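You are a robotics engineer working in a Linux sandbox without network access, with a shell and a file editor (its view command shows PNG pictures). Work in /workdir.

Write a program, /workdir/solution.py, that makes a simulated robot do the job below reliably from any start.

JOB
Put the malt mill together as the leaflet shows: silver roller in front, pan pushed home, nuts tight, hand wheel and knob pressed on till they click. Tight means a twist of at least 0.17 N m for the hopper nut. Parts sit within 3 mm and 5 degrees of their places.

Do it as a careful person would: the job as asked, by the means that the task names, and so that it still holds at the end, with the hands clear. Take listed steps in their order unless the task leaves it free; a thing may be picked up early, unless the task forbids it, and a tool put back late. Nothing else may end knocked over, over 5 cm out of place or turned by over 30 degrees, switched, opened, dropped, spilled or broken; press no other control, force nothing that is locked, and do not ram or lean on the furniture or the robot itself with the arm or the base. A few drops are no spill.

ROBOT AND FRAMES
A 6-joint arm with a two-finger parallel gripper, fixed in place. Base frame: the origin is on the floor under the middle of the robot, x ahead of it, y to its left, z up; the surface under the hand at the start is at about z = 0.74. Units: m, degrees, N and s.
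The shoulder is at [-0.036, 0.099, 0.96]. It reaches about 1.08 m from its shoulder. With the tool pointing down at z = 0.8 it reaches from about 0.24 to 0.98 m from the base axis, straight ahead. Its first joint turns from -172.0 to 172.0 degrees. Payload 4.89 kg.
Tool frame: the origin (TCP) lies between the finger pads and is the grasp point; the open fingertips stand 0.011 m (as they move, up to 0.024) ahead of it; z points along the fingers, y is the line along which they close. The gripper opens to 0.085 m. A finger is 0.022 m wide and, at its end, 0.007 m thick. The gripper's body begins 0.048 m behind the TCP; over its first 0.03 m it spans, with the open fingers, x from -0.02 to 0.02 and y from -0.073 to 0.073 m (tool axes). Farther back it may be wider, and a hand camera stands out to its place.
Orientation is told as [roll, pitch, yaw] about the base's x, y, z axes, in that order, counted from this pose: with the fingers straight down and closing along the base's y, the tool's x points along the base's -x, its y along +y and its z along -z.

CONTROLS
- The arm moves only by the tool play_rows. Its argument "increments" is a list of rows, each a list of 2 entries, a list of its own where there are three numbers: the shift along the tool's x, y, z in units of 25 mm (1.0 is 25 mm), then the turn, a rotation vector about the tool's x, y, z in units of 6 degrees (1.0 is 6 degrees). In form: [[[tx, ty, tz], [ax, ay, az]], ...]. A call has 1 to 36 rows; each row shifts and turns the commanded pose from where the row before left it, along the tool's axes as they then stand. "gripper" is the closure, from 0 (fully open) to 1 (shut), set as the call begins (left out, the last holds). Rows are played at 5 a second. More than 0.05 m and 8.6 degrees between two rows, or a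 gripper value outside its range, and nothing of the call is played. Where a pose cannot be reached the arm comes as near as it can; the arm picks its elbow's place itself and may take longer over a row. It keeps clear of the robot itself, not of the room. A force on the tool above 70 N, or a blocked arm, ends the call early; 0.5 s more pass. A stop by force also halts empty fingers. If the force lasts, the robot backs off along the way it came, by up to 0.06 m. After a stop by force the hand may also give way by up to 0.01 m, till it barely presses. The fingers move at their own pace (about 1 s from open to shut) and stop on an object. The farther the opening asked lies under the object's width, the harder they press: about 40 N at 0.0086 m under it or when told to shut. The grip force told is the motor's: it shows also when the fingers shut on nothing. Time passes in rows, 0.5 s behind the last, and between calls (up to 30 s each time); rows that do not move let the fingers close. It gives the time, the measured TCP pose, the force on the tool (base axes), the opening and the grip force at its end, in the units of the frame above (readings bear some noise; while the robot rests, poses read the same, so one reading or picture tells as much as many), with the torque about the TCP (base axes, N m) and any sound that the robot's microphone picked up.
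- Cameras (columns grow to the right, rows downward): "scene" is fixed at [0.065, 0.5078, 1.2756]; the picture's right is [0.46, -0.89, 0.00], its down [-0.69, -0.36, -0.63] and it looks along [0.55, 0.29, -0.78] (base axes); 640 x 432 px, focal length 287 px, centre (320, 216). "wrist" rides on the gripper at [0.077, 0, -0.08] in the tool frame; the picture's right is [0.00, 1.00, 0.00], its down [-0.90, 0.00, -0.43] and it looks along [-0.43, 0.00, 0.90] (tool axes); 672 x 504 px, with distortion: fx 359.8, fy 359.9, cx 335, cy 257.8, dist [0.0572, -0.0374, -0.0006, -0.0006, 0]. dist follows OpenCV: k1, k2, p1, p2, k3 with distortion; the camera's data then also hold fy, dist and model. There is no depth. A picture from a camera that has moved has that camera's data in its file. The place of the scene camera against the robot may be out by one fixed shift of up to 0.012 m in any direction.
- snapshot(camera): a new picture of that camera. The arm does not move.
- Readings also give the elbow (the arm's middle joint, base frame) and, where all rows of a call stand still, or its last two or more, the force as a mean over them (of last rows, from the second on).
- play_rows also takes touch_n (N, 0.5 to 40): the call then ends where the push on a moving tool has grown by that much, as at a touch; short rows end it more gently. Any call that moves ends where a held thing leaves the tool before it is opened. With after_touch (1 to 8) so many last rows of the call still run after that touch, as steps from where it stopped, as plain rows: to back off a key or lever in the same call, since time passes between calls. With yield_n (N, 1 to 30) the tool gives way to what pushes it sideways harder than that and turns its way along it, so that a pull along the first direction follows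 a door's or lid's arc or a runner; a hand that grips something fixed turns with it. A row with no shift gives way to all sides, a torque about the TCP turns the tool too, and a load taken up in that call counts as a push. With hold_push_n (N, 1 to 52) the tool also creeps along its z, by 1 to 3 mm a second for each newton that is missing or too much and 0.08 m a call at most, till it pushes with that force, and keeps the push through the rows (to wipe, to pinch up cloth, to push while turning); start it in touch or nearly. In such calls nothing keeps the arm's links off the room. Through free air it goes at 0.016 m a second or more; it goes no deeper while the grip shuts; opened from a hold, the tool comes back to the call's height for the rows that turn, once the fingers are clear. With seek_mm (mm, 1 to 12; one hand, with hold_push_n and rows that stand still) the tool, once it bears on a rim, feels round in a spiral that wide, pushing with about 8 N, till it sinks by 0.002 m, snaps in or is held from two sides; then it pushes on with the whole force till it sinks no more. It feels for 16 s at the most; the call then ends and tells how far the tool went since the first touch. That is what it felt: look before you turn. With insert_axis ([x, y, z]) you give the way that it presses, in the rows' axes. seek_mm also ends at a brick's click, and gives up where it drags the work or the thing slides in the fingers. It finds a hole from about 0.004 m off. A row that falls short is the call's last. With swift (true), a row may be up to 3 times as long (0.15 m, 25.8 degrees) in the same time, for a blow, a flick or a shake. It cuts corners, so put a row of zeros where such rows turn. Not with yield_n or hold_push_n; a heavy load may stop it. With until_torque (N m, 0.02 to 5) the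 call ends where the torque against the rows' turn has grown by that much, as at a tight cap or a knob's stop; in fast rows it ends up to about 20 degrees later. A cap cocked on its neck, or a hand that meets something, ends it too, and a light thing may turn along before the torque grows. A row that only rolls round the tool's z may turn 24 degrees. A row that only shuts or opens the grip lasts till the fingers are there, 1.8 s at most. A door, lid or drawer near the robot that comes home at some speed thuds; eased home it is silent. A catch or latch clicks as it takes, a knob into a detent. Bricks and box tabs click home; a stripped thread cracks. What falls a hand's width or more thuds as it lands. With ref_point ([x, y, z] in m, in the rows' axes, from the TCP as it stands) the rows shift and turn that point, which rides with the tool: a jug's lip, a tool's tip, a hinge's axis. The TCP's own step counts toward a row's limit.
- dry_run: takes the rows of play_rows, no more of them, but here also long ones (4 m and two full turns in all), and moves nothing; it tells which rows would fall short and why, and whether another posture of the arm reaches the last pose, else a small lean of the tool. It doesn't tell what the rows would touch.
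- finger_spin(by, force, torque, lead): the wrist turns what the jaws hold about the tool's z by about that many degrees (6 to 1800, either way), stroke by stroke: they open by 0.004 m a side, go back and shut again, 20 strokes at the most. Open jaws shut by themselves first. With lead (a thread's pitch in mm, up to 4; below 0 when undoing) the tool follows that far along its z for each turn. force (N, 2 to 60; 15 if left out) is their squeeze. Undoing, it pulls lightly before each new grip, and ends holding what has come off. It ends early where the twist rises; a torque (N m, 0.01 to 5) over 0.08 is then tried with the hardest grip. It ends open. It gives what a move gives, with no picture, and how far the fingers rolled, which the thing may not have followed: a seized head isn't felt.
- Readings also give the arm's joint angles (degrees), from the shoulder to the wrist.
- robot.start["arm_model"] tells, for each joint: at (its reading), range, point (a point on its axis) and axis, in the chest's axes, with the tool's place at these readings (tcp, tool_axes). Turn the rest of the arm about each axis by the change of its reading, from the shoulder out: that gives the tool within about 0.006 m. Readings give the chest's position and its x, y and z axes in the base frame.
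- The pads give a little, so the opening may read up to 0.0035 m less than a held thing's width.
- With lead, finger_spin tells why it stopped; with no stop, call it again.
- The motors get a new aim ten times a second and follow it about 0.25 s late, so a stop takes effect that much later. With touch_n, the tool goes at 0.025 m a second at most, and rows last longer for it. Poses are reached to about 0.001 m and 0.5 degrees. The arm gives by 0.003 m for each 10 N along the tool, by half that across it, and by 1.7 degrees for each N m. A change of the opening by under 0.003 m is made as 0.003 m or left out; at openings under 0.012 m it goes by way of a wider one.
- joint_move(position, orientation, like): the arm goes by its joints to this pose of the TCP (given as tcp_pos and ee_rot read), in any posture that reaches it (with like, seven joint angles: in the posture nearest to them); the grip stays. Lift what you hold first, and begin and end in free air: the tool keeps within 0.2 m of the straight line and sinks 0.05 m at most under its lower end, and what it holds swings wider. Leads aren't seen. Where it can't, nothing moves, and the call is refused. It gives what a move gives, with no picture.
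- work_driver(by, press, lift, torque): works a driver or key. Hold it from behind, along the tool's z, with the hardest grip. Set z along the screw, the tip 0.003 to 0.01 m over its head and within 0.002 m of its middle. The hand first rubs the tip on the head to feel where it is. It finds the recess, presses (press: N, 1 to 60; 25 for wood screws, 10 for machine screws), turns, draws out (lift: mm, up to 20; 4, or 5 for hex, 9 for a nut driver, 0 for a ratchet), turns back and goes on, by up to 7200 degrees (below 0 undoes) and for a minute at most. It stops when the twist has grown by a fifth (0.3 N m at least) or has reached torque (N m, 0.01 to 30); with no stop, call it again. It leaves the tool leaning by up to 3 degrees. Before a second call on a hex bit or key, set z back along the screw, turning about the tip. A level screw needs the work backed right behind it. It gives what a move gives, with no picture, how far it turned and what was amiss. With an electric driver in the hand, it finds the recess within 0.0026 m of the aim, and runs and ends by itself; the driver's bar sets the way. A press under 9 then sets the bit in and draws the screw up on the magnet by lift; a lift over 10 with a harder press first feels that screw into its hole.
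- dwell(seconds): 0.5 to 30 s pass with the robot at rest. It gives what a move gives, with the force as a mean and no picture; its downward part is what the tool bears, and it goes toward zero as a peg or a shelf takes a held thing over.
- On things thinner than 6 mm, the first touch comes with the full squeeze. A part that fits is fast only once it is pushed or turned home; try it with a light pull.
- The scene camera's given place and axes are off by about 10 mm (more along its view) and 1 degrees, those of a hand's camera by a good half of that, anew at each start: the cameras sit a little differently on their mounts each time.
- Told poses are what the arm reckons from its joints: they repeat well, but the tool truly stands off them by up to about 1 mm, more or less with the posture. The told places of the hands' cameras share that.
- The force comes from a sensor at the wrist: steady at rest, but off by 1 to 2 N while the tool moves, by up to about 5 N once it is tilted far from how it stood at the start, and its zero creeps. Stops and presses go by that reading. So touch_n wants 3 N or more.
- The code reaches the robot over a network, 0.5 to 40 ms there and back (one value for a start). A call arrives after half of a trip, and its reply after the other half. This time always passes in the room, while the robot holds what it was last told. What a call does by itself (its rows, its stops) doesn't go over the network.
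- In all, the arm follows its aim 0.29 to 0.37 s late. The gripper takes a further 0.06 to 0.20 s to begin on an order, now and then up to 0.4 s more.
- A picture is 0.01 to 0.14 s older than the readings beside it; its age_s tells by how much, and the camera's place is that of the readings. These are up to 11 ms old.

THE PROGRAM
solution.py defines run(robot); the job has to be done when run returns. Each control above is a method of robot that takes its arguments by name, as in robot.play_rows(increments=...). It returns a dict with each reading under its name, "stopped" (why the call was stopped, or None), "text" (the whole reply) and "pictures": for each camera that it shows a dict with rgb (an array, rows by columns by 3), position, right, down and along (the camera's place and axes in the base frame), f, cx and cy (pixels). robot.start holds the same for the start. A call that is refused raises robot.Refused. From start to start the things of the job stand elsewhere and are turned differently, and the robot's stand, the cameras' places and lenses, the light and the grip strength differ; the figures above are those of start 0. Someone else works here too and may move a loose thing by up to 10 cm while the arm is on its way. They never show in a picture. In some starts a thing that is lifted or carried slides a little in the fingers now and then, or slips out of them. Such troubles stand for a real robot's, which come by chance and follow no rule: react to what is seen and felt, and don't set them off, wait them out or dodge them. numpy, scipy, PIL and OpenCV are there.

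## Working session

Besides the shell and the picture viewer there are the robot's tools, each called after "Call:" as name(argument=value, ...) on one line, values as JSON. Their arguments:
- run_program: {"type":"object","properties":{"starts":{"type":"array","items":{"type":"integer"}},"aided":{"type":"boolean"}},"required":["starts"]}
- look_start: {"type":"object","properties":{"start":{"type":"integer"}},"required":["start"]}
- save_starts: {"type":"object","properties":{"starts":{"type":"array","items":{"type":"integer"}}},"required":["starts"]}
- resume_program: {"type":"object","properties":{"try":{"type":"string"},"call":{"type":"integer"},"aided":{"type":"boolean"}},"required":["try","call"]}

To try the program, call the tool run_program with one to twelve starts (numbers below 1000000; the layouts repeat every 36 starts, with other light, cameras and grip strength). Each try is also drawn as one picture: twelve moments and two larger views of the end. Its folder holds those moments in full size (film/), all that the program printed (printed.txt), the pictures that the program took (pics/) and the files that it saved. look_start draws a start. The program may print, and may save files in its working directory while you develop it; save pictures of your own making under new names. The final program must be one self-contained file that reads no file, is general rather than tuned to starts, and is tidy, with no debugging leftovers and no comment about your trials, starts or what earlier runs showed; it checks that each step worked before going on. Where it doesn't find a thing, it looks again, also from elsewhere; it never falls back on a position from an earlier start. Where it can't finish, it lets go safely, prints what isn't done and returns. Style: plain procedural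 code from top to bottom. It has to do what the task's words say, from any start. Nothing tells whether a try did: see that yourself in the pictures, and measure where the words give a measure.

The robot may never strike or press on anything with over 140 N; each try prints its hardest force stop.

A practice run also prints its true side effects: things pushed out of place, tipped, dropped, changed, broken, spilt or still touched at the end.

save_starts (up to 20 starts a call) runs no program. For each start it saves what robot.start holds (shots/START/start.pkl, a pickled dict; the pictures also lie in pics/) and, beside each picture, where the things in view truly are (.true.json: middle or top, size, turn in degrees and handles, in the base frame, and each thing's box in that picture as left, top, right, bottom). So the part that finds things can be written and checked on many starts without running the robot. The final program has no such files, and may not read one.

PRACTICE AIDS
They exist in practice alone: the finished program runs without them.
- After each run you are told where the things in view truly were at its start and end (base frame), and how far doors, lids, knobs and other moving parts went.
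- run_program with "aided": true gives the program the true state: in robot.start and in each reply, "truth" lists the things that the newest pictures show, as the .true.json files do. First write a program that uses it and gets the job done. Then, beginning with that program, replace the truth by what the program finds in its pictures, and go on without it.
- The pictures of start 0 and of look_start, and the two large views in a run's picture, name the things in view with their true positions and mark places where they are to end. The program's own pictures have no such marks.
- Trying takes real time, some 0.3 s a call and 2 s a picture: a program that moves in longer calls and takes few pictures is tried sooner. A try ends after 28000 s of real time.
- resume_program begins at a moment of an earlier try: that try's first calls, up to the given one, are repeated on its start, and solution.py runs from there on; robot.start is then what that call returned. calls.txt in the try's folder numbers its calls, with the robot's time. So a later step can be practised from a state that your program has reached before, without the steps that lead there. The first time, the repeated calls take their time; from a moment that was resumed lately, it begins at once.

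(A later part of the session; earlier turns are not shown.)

```bash
cd /workdir && cat dev/src/10_base.py dev/src/20_parts.py
```

```text
"""Assemble the malt mill as its leaflet shows.

Every part has a solid model. The wrist camera is calibrated on the mill's frame; parts are
found by colour and located by fitting their model's edges, on the table, in the hand and on
the mill. Grasps are chosen by reach and clearance, and every insertion is felt and looked at.
Lengths are metres and angles degrees, except that the part models are written in millimetres.
"""
from functools import lru_cache
from types import SimpleNamespace

import cv2
import numpy as np
from scipy import ndimage
from scipy.spatial import ConvexHull
from scipy.spatial.transform import Rotation

MM = 0.001
EX, EY, EZ = np.eye(3)


# ---------------------------------------------------------------- poses (4 x 4 matrices)

def shift(x=0.0, y=0.0, z=0.0):
    pose = np.eye(4)
    pose[:3, 3] = x, y, z
    return pose


def turn(axis, degrees):
    x, y, z = np.radians(degrees) * np.asarray(axis, float)
    pose = np.eye(4)
    pose[:3, :3] = cv2.Rodrigues(np.array([x, y, z]))[0]
    return pose


def twist(step):
    """The pose for a shift (first three numbers) and a rotation vector in radians."""
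    return shift(*step[:3]) @ turn(np.degrees(step[3:]), 1.0)


def inverse(pose):
    back = np.eye(4)
    back[:3, :3] = pose[:3, :3].T
    back[:3, 3] = -pose[:3, :3].T @ pose[:3, 3]
    return back


def apply(pose, points):
    return np.asarray(points) @ pose[:3, :3].T + pose[:3, 3]


def rotation_vector(pose):
    return Rotation.from_matrix(pose[:3, :3]).as_rotvec(degrees=True)


def gap(a, b):
    """Distance and angle between two poses."""
    return np.linalg.norm(a[:3, 3] - b[:3, 3]), np.linalg.norm(rotation_vector(inverse(a) @ b))


def heading(vector):
    return np.degrees(np.arctan2(vector[1], vector[0]))


def wrap(degrees):
    return (degrees + 180.0) % 360.0 - 180.0


def unit(vectors):
    return vectors / (np.linalg.norm(vectors, axis=-1, keepdims=True) + 1e-12)


def angle_between(a, b):
    return np.degrees(np.arccos(np.clip(unit(a) @ unit(b), -1, 1)))


# ---------------------------------------------------------------- solid models

def solid(corners, colour):
    """A convex solid with its face planes and its sharp edges."""
    corners = np.array(corners, float) * MM
    hull = ConvexHull(corners)
    edges = []
    for face, neighbours in enumerate(hull.neighbors):
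        for k, other in enumerate(neighbours):
            if other > face and hull.equations[face, :3] @ hull.equations[other, :3] < 0.97:
                edges.append(corners[np.delete(hull.simplices[face], k)])
    planes = np.unique(hull.equations.round(7), axis=0)
    return SimpleNamespace(corners=corners[hull.vertices], planes=planes, edges=edges,
                           colour=colour, profile=None)


def box(xs, ys, zs, colour):
    return solid([(x, y, z) for x in xs for y in ys for z in zs], colour)


def bounding_box(solids):
    corners = np.vstack([body.corners for body in solids]) / MM
    return box(*zip(corners.min(0), corners.max(0)), None)


def slab(half_x, half_y, zs, cut, colour):
    """A centred plate whose four corners are cut off."""
    outline = [(half_x - cut, half_y), (half_x, half_y - cut)]
    return solid([(i * x, j * y, z) for x, y in outline for i in (-1, 1) for j in (-1, 1)
                  for z in zs], colour)


def lathe(profile, colour, place=None):
    """A convex solid of revolution about z; profile lists (radius, height)."""
    place = np.eye(4) if place is None else place
    angles = np.linspace(0, 2 * np.pi, 24, endpoint=False)
    corners = [(r * np.cos(a), r * np.sin(a), z) for r, z in profile for a in angles]
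    body = solid(apply(place, np.array(corners) * MM) / MM, colour)
    body.edges, body.profile, body.place = [], np.array(profile, float) * MM, place
    return body


def ring(radius, place):
    """Points and tangents along a circle about the z axis of a pose."""
    angles = np.linspace(0, 2 * np.pi, int(np.clip(radius / MM * 3, 14, 90)), endpoint=False)
    outward = np.c_[np.cos(angles), np.sin(angles), 0 * angles]
    return apply(place, radius * outward), np.cross(EZ, outward) @ place[:3, :3].T


def along_line(a, b, spacing=2.5 * MM):
    """Points and tangents along an edge, short of its ends."""
    count = int(np.linalg.norm(b - a) / spacing)
    share = (np.arange(count)[:, None] + 0.5) / max(count, 1)
    return a + share * (b - a), np.tile(unit(b - a), (count, 1))


def depth_outside(body, points):
    return (points @ body.planes[:, :3].T + body.planes[:, 3]).max(axis=1)


def outer_edges(solids):
    """Points and tangents along the edges that stand out of a union of solids."""
    lines = [along_line(a, b) for body in solids for a, b in body.edges]
    lines += [ring(r, body.place @ shift(z=z)) for body in solids if body.profile is not None
              for r, z in body.profile]
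    points, tangents = np.hsplit(np.vstack([np.hstack(line) for line in lines]), 2)
    across = unit(np.cross(tangents, (0.31, 0.52, 0.8)))
    buried = np.zeros(len(points))
    for a in np.linspace(0, 2 * np.pi, 24, endpoint=False):
        probes = points + 0.6 * MM * (np.cos(a) * across + np.sin(a) * np.cross(tangents, across))
        buried += np.min([depth_outside(body, probes) for body in solids], axis=0) < 1e-7
    keep = np.flatnonzero(buried < 10.5)
    keep = keep[np.unique((points[keep] / (1.2 * MM)).round(), axis=0, return_index=True)[1]]
    return np.c_[points[keep], tangents[keep]]


def model(solids, holes=()):
    """A part: convex solids, points on its edges and coloured points on its faces."""
    faces, colours = [], []
    for body in solids:
        points = surface_points(body)
        for other in solids:
            if other is not body:
                points = points[depth_outside(other, points) > 0.2 * MM]
        faces.append(points)
        colours += [body.colour] * len(points)
    edges = np.vstack([outer_edges(solids)] + [
        np.hstack(ring(radius * MM, shift(*np.array(centre) * MM))) for centre, radius in holes])
    corners = np.vstack([body.corners for body in solids])
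    return SimpleNamespace(solids=solids, edge=edges[:, :3], tangent=edges[:, 3:],
                           face=np.vstack(faces), colour=np.array(colours), bound=bounding_box(solids),
                           corners=corners[ConvexHull(corners).vertices],
                           middle=(corners.min(0) + corners.max(0)) / 2,
                           size=corners.max(0) - corners.min(0))


def surface_points(body, density=1 / (4 * MM) ** 2):
    hull = ConvexHull(body.corners)
    triangles = body.corners[hull.simplices]
    sides = triangles[:, 1:] - triangles[:, :1]
    area = np.linalg.norm(np.cross(sides[:, 0], sides[:, 1]), axis=1) / 2
    count = int(np.clip(area.sum() * density, 20, 400))
    index = np.arange(count) + 0.5
    chosen = np.searchsorted(np.cumsum(area) / area.sum(), index / count)
    weights = np.c_[index * 0.7548777 % 1, index * 0.5698403 % 1]
    weights = np.where(weights.sum(1, keepdims=True) > 1, 1 - weights, weights)
    return triangles[chosen, 0] + np.einsum('nk,nkd->nd', weights, sides[chosen])


def hidden(solids, points, eye, margin=-0.25 * MM):
    """Which points have one of the solids, grown by the margin, between them and the eye."""
    blocked = np.zeros(len(points), bool)
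    for body in solids:
        at_point = points @ body.planes[:, :3].T + body.planes[:, 3] - margin
        at_eye = body.planes[:, :3] @ eye + body.planes[:, 3] - margin
        rate = at_eye - at_point
        rate[np.abs(rate) < 1e-12] = 1e-12
        crossing = -at_point / rate
        enter = np.where(rate < 0, crossing, 0).max(axis=1)
        leave = np.where(rate > 0, crossing, 1).min(axis=1)
        blocked |= np.maximum(enter, 0) < np.minimum(leave, 1)
    return blocked


def outline_of_round_solids(part, eye):
    """Points and tangents along the lines where the line of sight grazes a round solid."""
    lines = [np.zeros((0, 6))]
    for body in part.solids:
        if body.profile is None:
            continue
        local = apply(inverse(body.place), eye)
        for (r0, z0), (r1, z1) in zip(body.profile[:-1], body.profile[1:]):
            if abs(r1 - r0) > 1e-6 or np.hypot(*local[:2]) < 1.2 * r0:
                continue
            for side in (-1, 1):
                a = np.arctan2(local[1], local[0]) + side * np.arccos(r0 / np.hypot(*local[:2]))
                ends = [(r0 * np.cos(a), r0 * np.sin(a), z) for z in (z0, z1)]
                lines.append(np.hstack(along_line(*apply(body.place, ends), 1.5 * MM)))
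    return np.vstack(lines)


# ---------------------------------------------------------------- the parts
# Each stands on z = 0. The frame's open front faces -y, and its shafts run along x.

SIDES = (-1, 1)
STUD_X, SLOT_Y, SHAFT_Z, CHEEK_TOP = 64.0, 16.5, 85.0, 113.0


def frame_model():
    solids = [box((-83, 83), (-70, 70), (3, 11), 'green'), box((-29, 29), (48, 54), (11, 59.7), 'green')]
    for side in SIDES:
        xs = side * 29, side * 79
        solids.append(box(xs, (-45, 45), (11, 80), 'green'))
        for a, b in (-45, -22), (-11, 11), (22, 45):
            section = (a, 80), (b, 80), (a, 111), (b, 111), (a + 2, CHEEK_TOP), (b - 2, CHEEK_TOP)
            solids.append(solid([(x, y, z) for x in xs for y, z in section], 'green'))
        solids.append(lathe([(3, CHEEK_TOP), (3, 136)], 'pale', shift(side * STUD_X * MM)))
    return model(solids)


def pan_model():
    solids = [slab(27.3, 50, (0, 2.5), 1.2, 'pale'), box((-5.4, 5.4), (-75.5, -50), (12, 39.5), 'black')]
    for side in SIDES:
        solids.append(box((side * 24.9, side * 27.3), (-48.8, 48.8), (0, 41.7), 'pale'))
        solids.append(box((-26.1, 26.1), (side * 47.6, side * 50), (0, 41.7), 'pale'))
    return model(solids)


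def roller_model(colour):
    """Its axis is x, with the collar at +x."""
    axis = shift(z=16 * MM) @ turn(EY, 90)
    return model([lathe([(16, -27), (16, 27)], colour, axis), lathe([(5, -76.3), (5, 81)], 'pale', axis),
                  lathe([(8, 81), (8, 85)], 'pale', axis), lathe([(4, 85), (4, 97.7)], 'pale', axis)])


def keeper_model():
    legs = [box((-11, 11), (side * 11.8, side * 21.2), (0.5, 21.5), 'yellow') for side in SIDES]
    return model([slab(11, 34, (21.5, 29.5), 2, 'yellow')] + legs, [((0, 0, 29.5), 3.6)])


def hopper_model():
    solids = []
    for side in SIDES:
        wall = (50, 74), (50, 46.5), (13, 0)
        slope = (50, 46.5), (47.2, 47.5), (13, 0), (10.2, 1)
        solids += [
            box((side * 27, side * 76), (-24, 24), (0, 4), 'pale'),
            solid([(side * x, k * y, z) for x in (24.2, 27) for k in SIDES for y, z in wall], 'pale'),
            box((-27, 27), (side * 47.2, side * 50), (46.5, 74), 'pale'),
            solid([(k * 27, side * y, z) for k in SIDES for y, z in slope], 'pale')]
    return model(solids, [((side * STUD_X, 0, 4), 3.6) for side in SIDES])


def guard_model():
    solids = [box((-7.2, 7.2), (-5.6, 5.6), (3.5, 22.7), 'red')]
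    solids += [box((-22.5, 22.5), (side * 38, side * 46), (0, 3.5), 'red') for side in SIDES]
    solids += [box((x - 1.8, x + 1.8), (-38, 38), (0, 3.5), 'red') for x in np.linspace(-20.7, 20.7, 5)]
    return model(solids)


def lid_model():
    return model([box((-28, 28), (-51, 51), (6, 9), 'black'), box((-23, 23), (-46, 46), (0, 6), 'black'),
                  lathe([(9, 9), (9, 25), (7, 27)], 'black')])


def nut_model():
    return model([lathe([(8.5, 0), (8.5, 8)], 'black'),
                  lathe([(12.5, 8), (12.5, 22.7), (11.2, 24)], 'black')])


def knob_model():
    return model([lathe([(14, 0), (14, 24.7), (12.7, 26)], 'yellow')])


def wheel_model():
    """Its handle is at +x."""
    return model([lathe([(40, 0), (40, 9)], 'red'), lathe([(11, 9), (11, 26.8), (9.8, 28)], 'red'),
                  lathe([(6, 9), (6, 38.5), (4.5, 40)], 'black', shift(32 * MM))])


def rest_model():
    return model([box((-35, 35), (-70, 70), (0, 11), 'pale')])


def leaflet_model():
    """A card that leans back from its lower edge, and the prop behind it."""
    card = [(x, y + d, z) for x in (-210, 210) for y, z in ((0, 0), (150, 259)) for d in (0, 2)]
    return model([solid(card, 'pale')])


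def hand_solids(opening):
    """Fingers, linkage and body of the gripper in the tool frame, at an opening in mm."""
    inner, tip = opening / 2, fingertip(opening)
    solids = [box((-20, 20), (-38, 38), (-78, -62), 'black'), lathe([(40, -145), (40, -78)], 'black')]
    pad = (inner, tip), (inner + 7, tip), (inner + 13, tip - 28), (inner, tip - 38), (inner + 13, tip - 38)
    joint = (inner + 2, tip - 38), (inner + 13, tip - 30), (inner + 31, tip - 48), (inner + 2, tip - 51), \
        (inner + 31, tip - 57)
    inner_link = (inner + 1, tip - 41), (inner + 14, tip - 41), (7, -78), (20, -78)
    outer_link = (inner + 31, tip - 50), (inner + 19, tip - 50), (70, -70), (68, -92), (30, -92)
    for side in SIDES:
        for section, half in (pad, 11), (joint, 13.5), (inner_link, 19.5), (outer_link, 12):
            solids.append(solid([(k * half, side * y, z) for k in SIDES for y, z in section], 'black'))
    return solids


def fingertip(opening):
    """How far the fingertips stand ahead of the TCP, in mm, at an opening in mm."""
    return np.sqrt(57.5 ** 2 - (opening / 2 - 5.7) ** 2) - 33.2


@lru_cache(maxsize=None)
def hand_model(opening):
    """The gripper's solids, and spheres (x, y, z, radius) round it, its camera and the wrist."""
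    solids = hand_solids(opening)
    skin = [body.corners for body in solids[2:]]
    skin += [along_line(a, b, 6 * MM)[0] for body in solids[2:] for a, b in body.edges]
    skin = np.vstack(skin + [solids[0].corners])
    skin = skin[np.unique((skin / (3 * MM)).round(), axis=0, return_index=True)[1]]
    spheres = [(0, 0, z, 44) for z in (-112, -135, -160, -185)] + [(0, 0, -215, 58), (0, 0, -250, 62)]
    spheres += [(82, y, -91, 34) for y in (-8, 8)] + [(50, 0, -115, 22)]
    return SimpleNamespace(solids=solids, bound=bounding_box(solids),
                           spheres=np.vstack([np.c_[skin, np.zeros(len(skin))], np.array(spheres) * MM]))
```

```bash
cd /workdir && cat dev/src/25_arm.py
```

```text
# ---------------------------------------------------------------- the arm

SHOULDER = np.array([0.06, 0.0, 0.96])
UPPER_ARM, FOREARM, SIDE_STEP, WRIST_STEP, WRIST_TO_TCP = 0.425, 0.392, 0.134, 0.1, 0.242
JOINT_LIMITS = np.array([(-165, 165), (-90, 105), (14, 152), (-60, 265), (20, 160), (-170, 170)])
FINGERS_DOWN = turn(EY, 180)
FULL_OPENING = 85.0
TABLE_HEIGHT = 0.74
STILL = [[0.0, 0.0, 0.0], [0.0, 0.0, 0.0]]

# What the program knows: the robot's last reading, the camera's calibration and the things.
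now = SimpleNamespace()


class Failed(Exception):
    """A step did not work."""


class Lost(Failed):
    """The part is no longer in the fingers as it was taken."""


def joints_for(tool):
    """Joint angles for a tool pose with the elbow up, or None out of reach."""
    z = tool[:3, 2]
    wrist = tool[:3, 3] - WRIST_TO_TCP * z - SHOULDER
    radius = np.hypot(*wrist[:2])
    if radius < 0.3:
        return None
    base = np.arctan2(wrist[1], wrist[0]) - np.arcsin(SIDE_STEP / radius)
    out, side = np.array([np.cos(base), np.sin(base), 0]), np.array([-np.sin(base), np.cos(base), 0])
    link = unit(np.cross(z, side))
    reach, height = (wrist - WRIST_STEP * link) @ out, (wrist - WRIST_STEP * link)[2]
    cosine = (reach ** 2 + height ** 2 - UPPER_ARM ** 2 - FOREARM ** 2) / (2 * UPPER_ARM * FOREARM)
    if abs(cosine) > 1 or reach < 0.2:
        return None
    elbow = np.arccos(cosine)
    lift = np.arctan2(reach, height) - np.arctan2(FOREARM * np.sin(elbow), UPPER_ARM + FOREARM * cosine)
    joints = np.degrees([base, lift, elbow, lift + elbow + np.arctan2(link[2], link @ out),
                         np.arccos(np.clip(z @ side, -1, 1)),
                         np.arctan2(-tool[:3, 0] @ np.cross(z, link), -tool[:3, 0] @ link)])
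    return joints if np.all((joints > JOINT_LIMITS[:, 0]) & (joints < JOINT_LIMITS[:, 1])) else None


def arm_chain(joints):
    """Poses of the elbow, the first wrist joint and the tool."""
    base, lift, elbow, pitch, sway, roll = joints
    at_elbow = shift(*SHOULDER) @ turn(EZ, base) @ turn(EY, lift) @ shift(z=UPPER_ARM)
    at_wrist = at_elbow @ turn(EY, elbow) @ shift(z=FOREARM) @ turn(EY, -pitch)
    tool = at_wrist @ shift(WRIST_STEP, SIDE_STEP) @ turn(EX, 90 - sway) @ FINGERS_DOWN
    return at_elbow, at_wrist, tool @ turn(EZ, roll) @ shift(z=WRIST_TO_TCP)


def outward(point):
    """Heading and distance of a point from the arm's first axis."""
    offset = np.asarray(point[:2]) - SHOULDER[:2]
    return heading(offset), np.linalg.norm(offset)


def polar(direction, radius, z):
    return shift(*SHOULDER[:2]) @ turn(EZ, direction) @ shift(radius, 0, z)


def distance_to(things, spheres):
    """The least distance between spheres (x, y, z, radius) and the things, up to 4 cm."""
    least = 0.04
    for thing in things:
        if thing.pose is None:
            continue
        local = apply(inverse(thing.pose), spheres[:, :3])
        near = (np.abs(local - thing.model.middle) - thing.model.size / 2).max(axis=1) - spheres[:, 3] < least
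        if near.any():
            for body in thing.model.solids:
                least = min(least, (depth_outside(body, local[near]) - spheres[near, 3]).min())
    return least


def part_spheres(part, pose):
    points = apply(pose, np.vstack([part.corners, part.edge[::4], part.face[::2]]))
    return np.c_[points, np.zeros(len(points))]


def inside_by(outline, points):
    return -(np.atleast_2d(points)[:, :2] @ outline[:, :2].T + outline[:, 2]).max(axis=1)


def clearance(tool, opening, but=(), load=None):
    """How far the hand, the arm and a load (model, pose in the hand) stay from everything."""
    joints = joints_for(tool)
    if joints is None:
        return -1.0
    hand = hand_model(round(opening)).spheres
    at_elbow, at_wrist, _ = arm_chain(joints)
    arm = [at_wrist[:3, 3], apply(at_wrist, [0, SIDE_STEP, 0]), (at_elbow[:3, 3] + at_wrist[:3, 3]) / 2]
    spheres = np.vstack([np.c_[apply(tool, hand[:, :3]), hand[:, 3]], np.c_[arm, [0.065] * 3]])
    if now.room is not None and (inside_by(now.room, spheres) - spheres[:, 3]).min() < -0.03:
        return -1.0
    if load is not None:
        spheres = np.vstack([spheres, part_spheres(load[0], tool @ load[1])])
    things = [thing for thing in now.things if thing is not now.held and not any(thing is b for b in but)]
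    return min((spheres[:, 2] - spheres[:, 3]).min() - now.table, distance_to(things, spheres))


def read(reply):
    now.reply = reply
    now.tool = shift(*reply['tcp_pos'])
    now.tool[:3, :3] = Rotation.from_euler('xyz', reply['ee_rot'], degrees=True).as_matrix()
    now.tool = now.tool @ FINGERS_DOWN
    now.opening = reply['grip_width'] / MM
    now.force, now.torque = np.array(reply['force']), np.array(reply['torque'])
    return reply


def line(start, end, step=0.04, angle=7.5):
    """Poses after `start` along a straight line to `end`."""
    spin = rotation_vector(inverse(start) @ end)
    way = end[:3, 3] - start[:3, 3]
    count = max(1, int(np.ceil(max(np.linalg.norm(way) / step, np.linalg.norm(spin) / angle))))
    return [shift(*way * k / count) @ start @ turn(spin, k / count) for k in range(1, count + 1)]


def swing(start, end):
    """Close-set poses after `start` as the joints turn evenly to `end`."""
    first, last = joints_for(start), joints_for(end)
    count = 2 + int(np.abs((last - first) * (2.5, 2, 1.5, 1, 1, 0.7)).max())
    return [arm_chain(first + share * (last - first))[2] for share in np.linspace(0, 1, count)[1:-1]] + [end]


def thinned(start, poses):
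    """As few of the close-set poses as rows allow."""
    kept = [start]
    for pose, following in zip(poses, poses[1:]):
        distance, angle = gap(kept[-1], following)
        if distance > 0.04 or angle > 7.5:
            kept += line(kept[-1], pose, 0.045, 8.0)
    return kept[1:] + line(kept[-1], poses[-1], 0.045, 8.0)


def play(poses, rest=0, **options):
    """Aim the tool through the poses and rest for some rows; tells whether nothing stopped it."""
    steps = [inverse(a) @ b for a, b in zip([now.aim] + poses, poses)]
    rows = [[(step[:3, 3] / 0.025).tolist(), (rotation_vector(step) / 6).tolist()] for step in steps]
    rows += [STILL] * rest
    for first in range(0, len(rows), 36):
        if read(now.robot.play_rows(increments=rows[first:first + 36], **options))['stopped']:
            now.aim = now.tool
            return False
    now.aim = poses[-1] if poses else now.aim
    return True


def move(goal, step=0.04, **options):
    return play(line(now.aim, goal, step), **options)


def settle(goal):
    """Go to a pose in free air and take out what the arm misses it by, in its smallest steps."""
    move(goal, 0.01, rest=1)
    for _ in range(3):
        way = np.round((goal[:3, 3] - now.tool[:3, 3]) / MM * 0.85) * MM
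        spin = np.round(rotation_vector(goal @ inverse(now.tool)) / 0.5 * 0.8) * 0.5
        if not way.any() and not spin.any():
            break
        aim = turn(spin, 1.0) @ now.aim
        aim[:3, 3] = now.aim[:3, 3] + way
        move(aim, rest=1)
    now.aim = shift(*goal[:3, 3] - now.aim[:3, 3]) @ now.aim


def nudge(way, step=0.04, **options):
    """Shift the tool by a vector of the base frame."""
    return move(shift(*way) @ now.aim, step, **options)


def feel(way, step, force):
    """Shift the tool until it presses on something twice at one spot; tells whether it got through."""
    start, along, got = now.aim, unit(way), -np.inf
    for _ in range(6):
        if move(shift(*way) @ start, step, touch_n=force):
            return True
        before, got = got, along @ (now.tool[:3, 3] - start[:3, 3])
        if 'on the row' not in now.reply['stopped']:
            break
        now.aim = shift(*along * got) @ start
        if got < before + 0.8 * MM:
            break
    return False


def closure(opening):
    return float(np.clip(1 - opening / FULL_OPENING, 0, 1))


def set_fingers(opening):
    play([], rest=1, gripper=closure(opening))


def drawn_in(tool, way):
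    """The pose shifted towards the robot."""
    return shift(*-way * turn(EZ, outward(tool[:3, 3])[0])[:3, 0]) @ tool


def raised(tool, height):
    """The pose at least that high, drawn in as far as the arm's reach demands."""
    for way in np.arange(0, 0.3, 0.015):
        pose = shift(z=max(height - tool[2, 3], 0)) @ drawn_in(tool, way)
        if joints_for(pose) is not None:
            return pose
    return None


def is_clear(poses, opening, margin):
    """Whether the hand and its load keep a margin along close-set poses."""
    load = None if now.held is None else (now.held.model, now.in_hand)
    index = 0
    while index < len(poses):
        room = clearance(poses[index], opening, load=load)
        if room < margin:
            return False
        index += 1 + int((room - margin) / 0.007)
    return True


def route(goal, opening, margin):
    """The legs of the lowest clear way to the goal: up, across by the joints and down."""
    load = None if now.held is None else (now.held.model, now.in_hand)
    if joints_for(goal) is None:
        return None
    near_ends = [min(clearance(pose, opening, load=load), 0.004) - 0.0015 for pose in (now.aim, goal)]
    lowest = min(now.aim[2, 3], goal[2, 3])
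    for height in np.r_[lowest, np.arange(lowest + 0.02, now.table + 0.5, 0.02)]:
        up, over = raised(now.aim, height), raised(goal, height)
        if up is None or over is None or not all(is_clear([pose], opening, margin) for pose in (up, over)):
            continue
        rise, sink = line(now.aim, up, 0.004), line(over, goal, 0.004)
        if not is_clear(rise, opening, near_ends[0]) or not is_clear(sink, opening, near_ends[1]):
            continue
        for radius in np.inf, 0.65, 0.52:
            first, last = (drawn_in(pose, max(outward(pose[:3, 3])[1] - radius, 0)) for pose in (up, over))
            if joints_for(first) is not None and joints_for(last) is not None:
                across = [line(up, first, 0.007), swing(first, last), line(last, over, 0.007)]
                if all(is_clear(leg, opening, margin) for leg in across):
                    return [rise] + across + [sink]
    return None


def travel(goal, opening=None):
    """Go to a pose clear of everything known, with the fingers set to an opening on the way."""
    widest = now.opening if opening is None else max(opening, now.opening)
    legs = route(goal, widest, 0.016) or route(goal, widest, 0.006)
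    if legs is None:
        raise Failed('no clear way for the arm')
    poses = [now.aim]
    for leg in legs:
        if len(leg) > 1 or not np.allclose(poses[-1], leg[0], atol=1e-5):
            poses += thinned(poses[-1], leg) + [leg[-1]] * 2
    options = {} if opening is None else {'gripper': closure(opening)}
    if not play(poses[1:] or [goal], **options):
        raise Failed('the arm was stopped on its way: %s' % now.reply['stopped'])


def camera_aim(target, distance, direction, dip):
    """The tool pose whose camera looks at a point along a heading, dipping under the level."""
    tool = turn(EZ, direction) @ turn(EY, dip - 64.5) @ FINGERS_DOWN
    return shift(*(target - apply(tool, [0.077 - 0.43 * distance, 0, -0.08 + 0.903 * distance]))) @ tool
```

```bash
cd /workdir && cat dev/src/30_fit.py dev/src/35_view.py dev/src/40_things.py
```

```text
# ---------------------------------------------------------------- pictures and edge fitting

def project(view, points):
    """Pixels of base-frame points."""
    local = apply(inverse(view.pose), points)
    depth = np.maximum(local[:, 2], 1e-4)
    x, y = local[:, 0] / depth, local[:, 1] / depth
    k1, k2, p1, p2, k3 = view.dist
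    r2 = np.minimum(x * x + y * y, 2.0)
    scale = 1 + r2 * (k1 + r2 * (k2 + r2 * k3))
    u = x * scale + 2 * p1 * x * y + p2 * (r2 + 2 * x * x)
    v = y * scale + p1 * (r2 + 2 * y * y) + 2 * p2 * x * y
    pixels = np.c_[u, v] * view.focal + view.centre
    pixels[(local[:, 2] < 0.01) | (r2 >= 2.0)] = -1000
    return pixels


def in_picture(view, pixels, border=4):
    rows, columns = view.free.shape
    u, v = np.round(pixels).astype(int).T
    inside = (u >= border) & (u < columns - border) & (v >= border) & (v < rows - border)
    inside[inside] = view.free[v[inside], u[inside]]
    return inside


def sample(image, pixels):
    pixels = pixels.astype(np.float32)
    return cv2.remap(image, pixels[..., 0], pixels[..., 1], cv2.INTER_LINEAR,
                     borderMode=cv2.BORDER_REPLICATE)


def seen(view, part, pose, points, others=()):
    """Which of a part's points show in the picture; others lists (model, pose) in the way."""
    placed = apply(pose, points)
    shown = in_picture(view, project(view, placed))
    eye = view.pose[:3, 3]
    shown[shown] = ~hidden(part.solids, points[shown], apply(inverse(pose), eye))
    for other, other_pose in view.hand + list(others):
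        if other is not part:
            back = inverse(other_pose)
            local, local_eye = apply(back, placed), apply(back, eye)
            near = shown & hidden([other.bound], local, local_eye, MM)
            if near.any():
                shown[near] = ~hidden(other.solids, local[near], local_eye, 0.7 * MM)
    return shown


def visible_edges(view, part, pose, others=()):
    grazing = outline_of_round_solids(part, apply(inverse(pose), view.pose[:3, 3]))
    points = np.vstack([part.edge, grazing[:, :3]])
    tangents = np.vstack([part.tangent, grazing[:, 3:]])
    shown = seen(view, part, pose, points, others)
    return points[shown], tangents[shown]


def measure_edges(view, pose, points, tangents, reach):
    """Search across each edge point for the picture's edge: pixels, normals, offsets, strength."""
    pixels = project(view, apply(pose, points))
    along = unit(project(view, apply(pose, points + 0.5 * MM * tangents)) - pixels)
    normals = np.c_[-along[:, 1], along[:, 0]]
    steps = np.arange(-np.ceil(reach) - 1.5, np.ceil(reach) + 1.51, 0.5)
    across = pixels[:, None] + steps[None, :, None] * normals[:, None]
    profile = sum(sample(view.smooth, across + k * along[:, None]) for k in (-1.5, 0, 1.5)) / 3
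    slope = np.linalg.norm(profile[:, 2:] - profile[:, :-2], axis=2)
    left, centre, right = slope[:, :-2], slope[:, 1:-1], slope[:, 2:]
    peak = (centre >= left) & (centre > right)
    nearness = np.exp(-0.5 * (steps[2:-2] / (0.6 * reach)) ** 2)
    best = np.argmax(peak * np.sqrt(centre) * nearness, axis=1)
    index = np.arange(len(best)), best
    a, b, c = left[index], centre[index], right[index]
    offsets = steps[2:-2][best] + 0.25 * np.clip((a - c) / (a - 2 * b + c - 1e-6), -1, 1)
    return pixels, normals, offsets, b * peak[index]


def edge_weights(view, offsets, strength, reach):
    clear = np.clip((strength - 2.0 * view.noise) / (4.0 * view.noise + 6.0), 0, 1)
    return clear / (1 + (offsets / (0.25 * reach)) ** 2)


def edge_jacobian(view, placed, normals, pivot):
    """How far edge points move along their normals per shift and turn about a pivot pose."""
    pixels = project(view, placed)
    by_shift = np.stack([((project(view, placed + 1e-5 * axis) - pixels) * normals).sum(1) / 1e-5
                         for axis in pivot[:3, :3].T], axis=1)
    return np.c_[by_shift, np.cross(apply(inverse(pivot), placed), by_shift)]


def fit(views, part, pose, spread, reaches=(8, 6, 4, 3, 2, 2), others=(), axes=None):
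    """Refine a part's pose on the edges in the pictures.

    spread holds how far the part may be from the given pose: three shifts in metres and three
    turns in degrees, along the axes of the pose `axes` (the base's if left out).
    Returns the pose and the share of its visible edges that lie on edges of the pictures.
    """
    spread = np.r_[spread[:3], np.radians(spread[3:])] + 1e-9
    pivot = np.eye(4) if axes is None else axes.copy()
    moved, share = np.zeros(6), 0.0
    for reach in reaches:
        edges = [visible_edges(view, part, pose, others) for view in views]
        if sum(len(points) for points, _ in edges) < 15:
            return pose, 0.0
        for _ in range(2):
            pivot[:3, 3] = apply(pose, part.middle)
            matrix, vector, matched = np.eye(6), -moved / spread, []
            for view, (points, tangents) in zip(views, edges):
                if not len(points):
                    continue
                _, normals, offsets, strength = measure_edges(view, pose, points, tangents, reach)
                weights = edge_weights(view, offsets, strength, reach)
                jacobian = edge_jacobian(view, apply(pose, points), normals, pivot) * spread
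                matrix += jacobian.T @ (jacobian * weights[:, None])
                vector += jacobian.T @ (weights * offsets)
                matched.append((np.abs(offsets) < 1.0) & (strength > 3.0 * view.noise))
            step = np.linalg.solve(matrix, vector) * spread
            moved += step
            pose = pivot @ twist(step) @ inverse(pivot) @ pose
            share = np.concatenate(matched).mean()
    return pose, share


def outline(view, body, pose):
    """The convex outline of a solid in a picture, in sixteenths of a pixel, or None."""
    pixels = project(view, apply(pose, body.corners))
    pixels = pixels[pixels[:, 0] > -999]
    return cv2.convexHull((16 * pixels).astype(np.int32)) if len(pixels) > 2 else None


def silhouette(view, placed, grow=0):
    """A mask of the pixels that the (model, pose) pairs cover."""
    mask = np.zeros(view.smooth.shape[:2], np.uint8)
    for part, pose in placed:
        for body in part.solids:
            hull = outline(view, body, pose)
            if hull is not None:
                cv2.fillConvexPoly(mask, hull, 1, shift=4)
    return cv2.dilate(mask, np.ones((2 * grow + 1, 2 * grow + 1), np.uint8)) > 0


def make_view(picture):
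    told = shift(*picture['position'])
    told[:3, :3] = Rotation.from_matrix(np.c_[picture['right'], picture['down'], picture['along']]).as_matrix()
    smooth = cv2.GaussianBlur(picture['rgb'].astype(np.float32), (0, 0), 0.6)
    grain = np.linalg.norm(np.diff(cv2.blur(smooth, (1, 3)), axis=1), axis=2)
    focal = np.array([picture['f'], picture.get('fy', picture['f'])], float)
    return SimpleNamespace(told=told, pose=told, told_focal=focal, focal=focal, smooth=smooth,
                           centre=np.array([picture['cx'], picture['cy']], float),
                           dist=np.array(picture.get('dist', np.zeros(5)), float), hand=[], colours=None,
                           free=np.ones(smooth.shape[:2], bool), noise=max(np.percentile(grain, 35), 0.5))


def mount(view):
    """Give a wrist view the camera's calibration."""
    view.pose, view.focal = view.told @ now.mount, view.told_focal * now.zoom


def look():
    """A picture from the wrist camera."""
    view = make_view(now.robot.snapshot(camera='wrist')['pictures']['wrist'])
    view.hand = [(hand_model(round(now.opening)), now.tool)]
    if now.held is not None:
        view.hand.append((now.held.model, now.tool @ now.in_hand))
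    mount(view)
    return view


def in_the_way(thing=None):
    """Model and pose of everything else that stands about."""
    return [(other.model, other.pose) for other in now.things
            if other is not thing and other is not now.held and other.pose is not None]


def calibrate(views, reaches):
    """Fit the camera's mount and focal length together with the frame's place on the table."""
    frame = now.frame
    spread = np.r_[[0.008] * 3, [0.012] * 3, 0.003, 0.03, 0.03, 0.003, 0.1]
    for reach in reaches:
        known = np.r_[now.mount[:3, 3], np.radians(rotation_vector(now.mount)), now.zoom - 1,
                      0, 0, frame.pose[2, 3] - TABLE_HEIGHT, 0]
        matrix, vector = np.eye(11), -known / spread
        for view in views:
            mount(view)
            points, tangents = visible_edges(view, frame.model, frame.pose, in_the_way(frame))
            if len(points) > 15:
                pixels, normals, offsets, strength = measure_edges(view, frame.pose, points, tangents, reach)
                weights = 0.1 * edge_weights(view, offsets, strength, reach)
                placed = apply(frame.pose, points)
                jacobian = spread * np.c_[-edge_jacobian(view, placed, normals, view.pose),
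                                          ((pixels - view.centre) * normals).sum(1),
                                          edge_jacobian(view, placed, normals, frame.pose)[:, [0, 1, 2, 5]]]
                matrix += jacobian.T @ (jacobian * weights[:, None])
                vector += jacobian.T @ (weights * offsets)
        step = np.linalg.solve(matrix, vector) * spread
        now.mount, now.zoom = now.mount @ twist(step[:6]), now.zoom + step[6]
        frame.pose = frame.pose @ twist(np.r_[step[7:10], 0, 0, step[10]])
    now.table = frame.pose[2, 3]
    for view in views:
        mount(view)


# ---------------------------------------------------------------- the things and their grasps

ALL_LEANS = range(-180, 180, 15)
HALF_TURNS = [np.eye(4), turn(EZ, 180)]
ANY_TURN = [turn(EZ, angle) for angle in range(0, 360, 15)]
ANY_ROLL = [shift(z=16 * MM) @ turn(EX, angle) @ shift(z=-16 * MM) for angle in range(0, 360, 5)]


def at(x=0.0, y=0.0, z=0.0):
    """A shift in millimetres."""
    return shift(x * MM, y * MM, z * MM)


def pinches(point, across, width, depths, leans=ALL_LEANS, cost=0.0):
    """Grasps at a point of a part, closing along its y axis turned by `across` about its z.

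    The fingers lean about the closing axis, and their tips pass the point by one of the depths.
    """
    return [SimpleNamespace(width=width, cost=cost + 0.3 * rank,
                            pose=at(*point) @ turn(EZ, across) @ turn(EY, lean) @ FINGERS_DOWN
                            @ turn(EZ, flip) @ at(z=depth - fingertip(width)))
            for lean in leans for flip in (0, 180) for rank, depth in enumerate(depths)]


def new_thing(name, part, alike=(np.eye(4),), seat=None, fitting=(), shifting=()):
    """alike: turns that leave it the same; fitting and shifting: grasps to mount and to move it."""
    seats = [] if seat is None else [seat @ same for same in alike]
    return SimpleNamespace(name=name, model=part, alike=alike, seats=seats, fitting=list(fitting),
                           shifting=list(shifting), pose=None, on_mill=None)


def mill_parts():
    """The parts in the leaflet's order, each with its seat in the frame."""
    slight = -15, 0, 15
    parts = [new_thing('pan', pan_model(), seat=at(0, -2, 12),
                       fitting=pinches((0, -65, 28), 90, 10.8, (12,), (-15, -32)),
                       shifting=pinches((0, -65, 28), 90, 10.8, (10,)) + pinches((0, 0, 26), 90, 54.6, (12, 4)))]
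    for name, colour, y, end in ('black roller', 'black', SLOT_Y, 180), ('silver roller', 'pale', -SLOT_Y, 0):
        parts.append(new_thing(name, roller_model(colour), ANY_ROLL, at(0, y, SHAFT_Z - 16) @ turn(EZ, end),
                               pinches((0, 0, 16), 0, 32, (8,), slight), pinches((0, 0, 16), 0, 32, (7, 3))))
    for side in SIDES:
        parts.append(new_thing('keeper', keeper_model(), HALF_TURNS, at(side * STUD_X, 0, CHEEK_TOP - 21.5),
                               pinches((0, 0, 26), 90, 22, (3,), (0,)),
                               pinches((0, 0, 25), 90, 22, (9, 3)) + pinches((0, 0, 25), 0, 68, (6,), cost=0.5)))
    parts.append(new_thing('hopper', hopper_model(), HALF_TURNS, at(z=CHEEK_TOP + 8),
                           pinches((0, 0, 62), 90, 54, (14,), (0,)),
                           pinches((0, 0, 60), 90, 54, (12, 4)) + pinches((0, 25, 60), 90, 54, (10,), cost=0.2)
                           + pinches((0, 48.6, 64), 0, 2.8, (5,), cost=0.5)))
    for side in SIDES:
        parts.append(new_thing('nut', nut_model(), ANY_TURN, None,
                               pinches((0, 0, 16), 0, 25, (7,), (0,))[:1], pinches((0, 0, 16), 0, 25, (7, 2))))
        parts[-1].seats = [at(side * STUD_X, 0, CHEEK_TOP + 12) @ turn(EZ, 90 + 90 * side)]
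    parts.append(new_thing('guard', guard_model(), HALF_TURNS, at(z=169),
                           pinches((0, 0, 15), 0, 11.2, (8,), (0,)),
                           pinches((0, 0, 17), 0, 11.2, (8, 3)) + pinches((0, 0, 17), 90, 14.4, (8, 3))))
    parts.append(new_thing('lid', lid_model(), HALF_TURNS, at(z=189),
                           [grasp for across in range(0, 180, 30)
                            for grasp in pinches((0, 0, 19), across, 18, (7,), (0,))],
                           [grasp for across in range(0, 180, 30)
                            for grasp in pinches((0, 0, 22), across, 18, (7, 3))]))
    parts.append(new_thing('knob', knob_model(), ANY_TURN, at(-85, SLOT_Y, SHAFT_Z) @ turn(EY, -90),
                           pinches((0, 0, 18), 0, 28, (8,), (45,)), pinches((0, 0, 16), 0, 28, (8, 3))))
    parts.append(new_thing('hand wheel', wheel_model(), seat=at(85, -SLOT_Y, SHAFT_Z) @ turn(EY, 90),
                           fitting=pinches((0, 0, 24), 0, 22, (7,), (-45,)),
                           shifting=pinches((0, 0, 23), 0, 22, (10, 5))))
    return parts


def mill_frame():
    cheeks = [grasp for side in SIDES for grasp in pinches((side * 54, 0, 100), 90, 50, (18,), (0,))]
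    return new_thing('frame', frame_model(), shifting=cheeks)


def place_frame(pose):
    """Note where the frame is, with all that is mounted on it."""
    now.frame.pose = pose
    for thing in now.things:
        if thing.on_mill is not None:
            thing.pose = pose @ thing.on_mill
```

```bash
cd /workdir && cat dev/src/60_plan.py dev/src/65_frame.py dev/src/70_steps.py
```

```text
# ---------------------------------------------------------------- choosing grasps and places

STAND_OFF = 0.07


def wide_open(grasp):
    return min(grasp.width + 18, FULL_OPENING)


def ajar(grasp):
    return min(grasp.width + 8, FULL_OPENING)


def strain(tool):
    """How awkward a tool pose is for the arm; infinite out of reach."""
    lean = angle_between(tool[:3, 2], -EZ)
    joints = joints_for(tool) if lean < 66 else None
    if joints is None or joints_for(tool @ shift(z=-STAND_OFF)) is None:
        return np.inf
    return (lean / 45) ** 2 + 0.4 * (joints[5] / 150) ** 2 + max(30 - joints[2], 0) / 15 + \
        max(abs(joints[4] - 90) - 50, 0) / 15


def hand_room(thing, pose, grasp, opening):
    """The clearance of the hand on its way to a grasp of a thing at a pose."""
    room = 0.04
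    for back in 0.0, 0.02, 0.045, STAND_OFF:
        hand = hand_model(round(opening)).spheres
        own = distance_to([SimpleNamespace(model=thing.model, pose=shift(z=back) @ inverse(grasp.pose))], hand)
        room = min(room, clearance(pose @ grasp.pose @ shift(z=-back), opening, but=[thing]),
                   0.04 if own > 0.8 * MM else -1.0)
        if room < 0:
            break
    return room


def easiest_pose(thing, poses, grasp, opening):
    """The cost of a grasp at whichever of the thing's poses suits it best, and that pose."""
    costs = [strain(pose @ grasp.pose) for pose in poses]
    best = np.inf, None
    for index in np.argsort(costs):
        if costs[index] >= best[0]:
            break
        room = hand_room(thing, poses[index], grasp, opening)
        cost = costs[index] + max(0.008 - room, 0) / 0.008
        if room > MM and cost < best[0]:
            best = cost, poses[index]
    return best


def best_grasp(thing, grasps, source, targets):
    """The easiest grasp that takes a thing from a pose to one of the targets, or None."""
    best = None
    for grasp in grasps:
        taking, origin = easiest_pose(thing, [source @ same for same in thing.alike], grasp, wide_open(grasp))
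        if origin is None or (best is not None and taking + grasp.cost >= best.cost):
            continue
        leaving, goal = easiest_pose(thing, targets, grasp, ajar(grasp))
        if goal is not None and (best is None or taking + leaving + grasp.cost < best.cost):
            best = SimpleNamespace(grasp=grasp, origin=origin, goal=goal, cost=taking + leaving + grasp.cost)
    return best


def frame_places():
    """Poses for the frame with its open front towards the robot, the nearest first."""
    frame, places = now.frame, []
    for x in np.arange(-0.14, 0.141, 0.02):
        for y in np.arange(-0.14, 0.141, 0.02):
            spot = frame.pose[:3, 3] + (x, y, 0)
            direction, radius = outward(spot)
            for askew in 0, -15, 15, -30, 30:
                cost = np.hypot(x, y) / 0.05 + (askew / 25) ** 2 + max(radius - 0.7, 0) / 0.025
                if 0.55 < radius < 0.78:
                    places.append((cost, shift(*spot) @ turn(EZ, direction + askew - 90)))
    return [pose for _, pose in sorted(places, key=lambda place: place[0])]


def suits_frame(pose, margin):
    """Whether the frame has room at a pose, and the hand can work round it there."""
    frame = now.frame
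    if distance_to([thing for thing in now.things if thing is not frame], part_spheres(frame.model, pose)) < margin:
        return False
    for part in now.parts:
        if part.name in ('pan', 'knob', 'hand wheel'):
            ignored = [frame] + ([part] if part.name == 'pan' else now.parts)
            tools = [(pose @ seat @ grasp.pose, grasp) for seat in part.seats for grasp in part.fitting]
            if not any(strain(tool) < 3 and clearance(tool, ajar(grasp), ignored) > 0.006 for tool, grasp in tools):
                return False
    return True


def face_frame():
    """Stand the frame so that its front looks towards the robot."""
    frame = now.frame
    direction, radius = outward(frame.pose[:3, 3])
    if abs(wrap(heading(frame.pose[:3, 1]) - direction)) < 30 and radius < 0.76 and suits_frame(frame.pose, 0.0):
        return
    for margin in 0.03, 0.015:
        for pose in frame_places():
            plan = best_grasp(frame, frame.shifting, frame.pose, [pose]) if suits_frame(pose, margin) else None
            if plan is not None:
                take(frame, plan)
                set_down(plan.goal)
                return
    raise Failed('there is no room to turn the frame')


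# ---------------------------------------------------------------- taking and putting

ON_TABLE = 0.01, 0.01, 0.0002, 0.05, 0.05, 5.0
IN_HAND = 0.004, 0.001, 0.004, 1.0, 4.0, 1.0


def check_frame(view):
    pose, share = fit([view], now.frame.model, now.frame.pose, ON_TABLE, others=in_the_way(now.frame))
    if share < 0.4:
        raise Failed('the frame is not where it was')
    place_frame(pose)


def check_hold(view):
    held = now.held
    pose, share = None, 0.0
    for sunk in 0, 4, 8, 12:
        start = at(z=-sunk) @ now.tool @ now.in_hand
        found = fit([view], held.model, start, IN_HAND, (12, 8, 6, 4, 3, 2), in_the_way(), now.tool)
        pose, share = found if found[1] > share + 0.05 else (pose, share)
        if share > 0.75:
            break
    if share < 0.3:
        raise Lost('the %s is not in the fingers as it was' % held.name)
    slide = apply(inverse(now.tool) @ pose, held.model.middle) - apply(now.in_hand, held.model.middle)
    tilt = rotation_vector(inverse(now.tool) @ pose @ inverse(now.in_hand))
    LOG('   in hand', _r(np.r_[slide / MM, tilt]), 'share %.2f' % share)
    if np.linalg.norm(slide) > 1.5 * MM or np.linalg.norm(tilt) > 2:
        now.in_hand = inverse(now.tool) @ pose


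def squeezed(in_hand, grasp):
    """A part's pose in the hand once the pads have centred it and laid it flat."""
    miss = in_hand @ grasp.pose
    return shift(miss[0, 3], 0, miss[2, 3]) @ turn(EY, rotation_vector(miss)[1]) @ inverse(grasp.pose)


def take(thing, plan):
    """Grasp a thing on the table and lift it a little."""
    grasp, thing.pose = plan.grasp, plan.origin
    travel(thing.pose @ grasp.pose @ shift(z=-STAND_OFF), wide_open(grasp))
    pose, share = fit([look()], thing.model, thing.pose, ON_TABLE, others=in_the_way(thing))
    if share < 0.35:
        raise Failed('the %s is not where it was' % thing.name)
    thing.pose = pose
    settle(thing.pose @ grasp.pose @ shift(z=-0.04))
    if not feel(0.04 * now.aim[:3, 2], 0.004, 8):
        raise Failed('the fingers met something on their way to the %s' % thing.name)
    pose, share = fit([look()], thing.model, thing.pose, ON_TABLE, (4, 3, 2), in_the_way(thing))
    if share < 0.35:
        raise Failed('the %s is not between the fingers' % thing.name)
    set_fingers(grasp.width - 10)
    if abs(now.opening + 1 - grasp.width) > 3.5:
        raise Failed('the fingers missed the %s' % thing.name)
    now.held, now.grasp, now.in_hand = thing, grasp, squeezed(inverse(now.tool) @ thing.pose, grasp)
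    nudge(0.025 * EZ, 0.006)
    check_hold(look())


def release():
    """Open the fingers and draw them back."""
    thing = now.held
    thing.pose, now.held = now.tool @ now.in_hand, None
    set_fingers(ajar(now.grasp))
    nudge(-STAND_OFF * now.aim[:3, 2], 0.015)


def set_down(goal):
    """Put the held thing on the table."""
    thing = now.held
    travel(shift(z=0.025) @ goal @ inverse(now.in_hand))
    play([], rest=3)
    feel(-0.033 * EZ, 1.5 * MM, 12 if thing is now.frame else 6)
    release()
    thing.pose = goal


def line_up(seat, offset):
    """Bring the held part to an offset (mm) from its seat, looking at it and at the frame."""
    travel(now.frame.pose @ at(*offset) @ seat @ inverse(now.in_hand))
    view = look()
    check_frame(view)
    check_hold(view)
    settle(now.frame.pose @ at(*offset) @ seat @ inverse(now.in_hand))


def way_to_seat(seat):
    """What the held part lacks of its seat, in mm along the frame's axes."""
    held = inverse(now.frame.pose) @ now.tool @ now.in_hand
    return (apply(seat, now.held.model.middle) - apply(held, now.held.model.middle)) / MM


def feed(way, step=1.0, force=6):
    """Shift the tool by millimetres along the frame's axes until it touches."""
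    return feel(now.frame.pose[:3, :3] @ np.array(way) * MM, step * MM, force)
```

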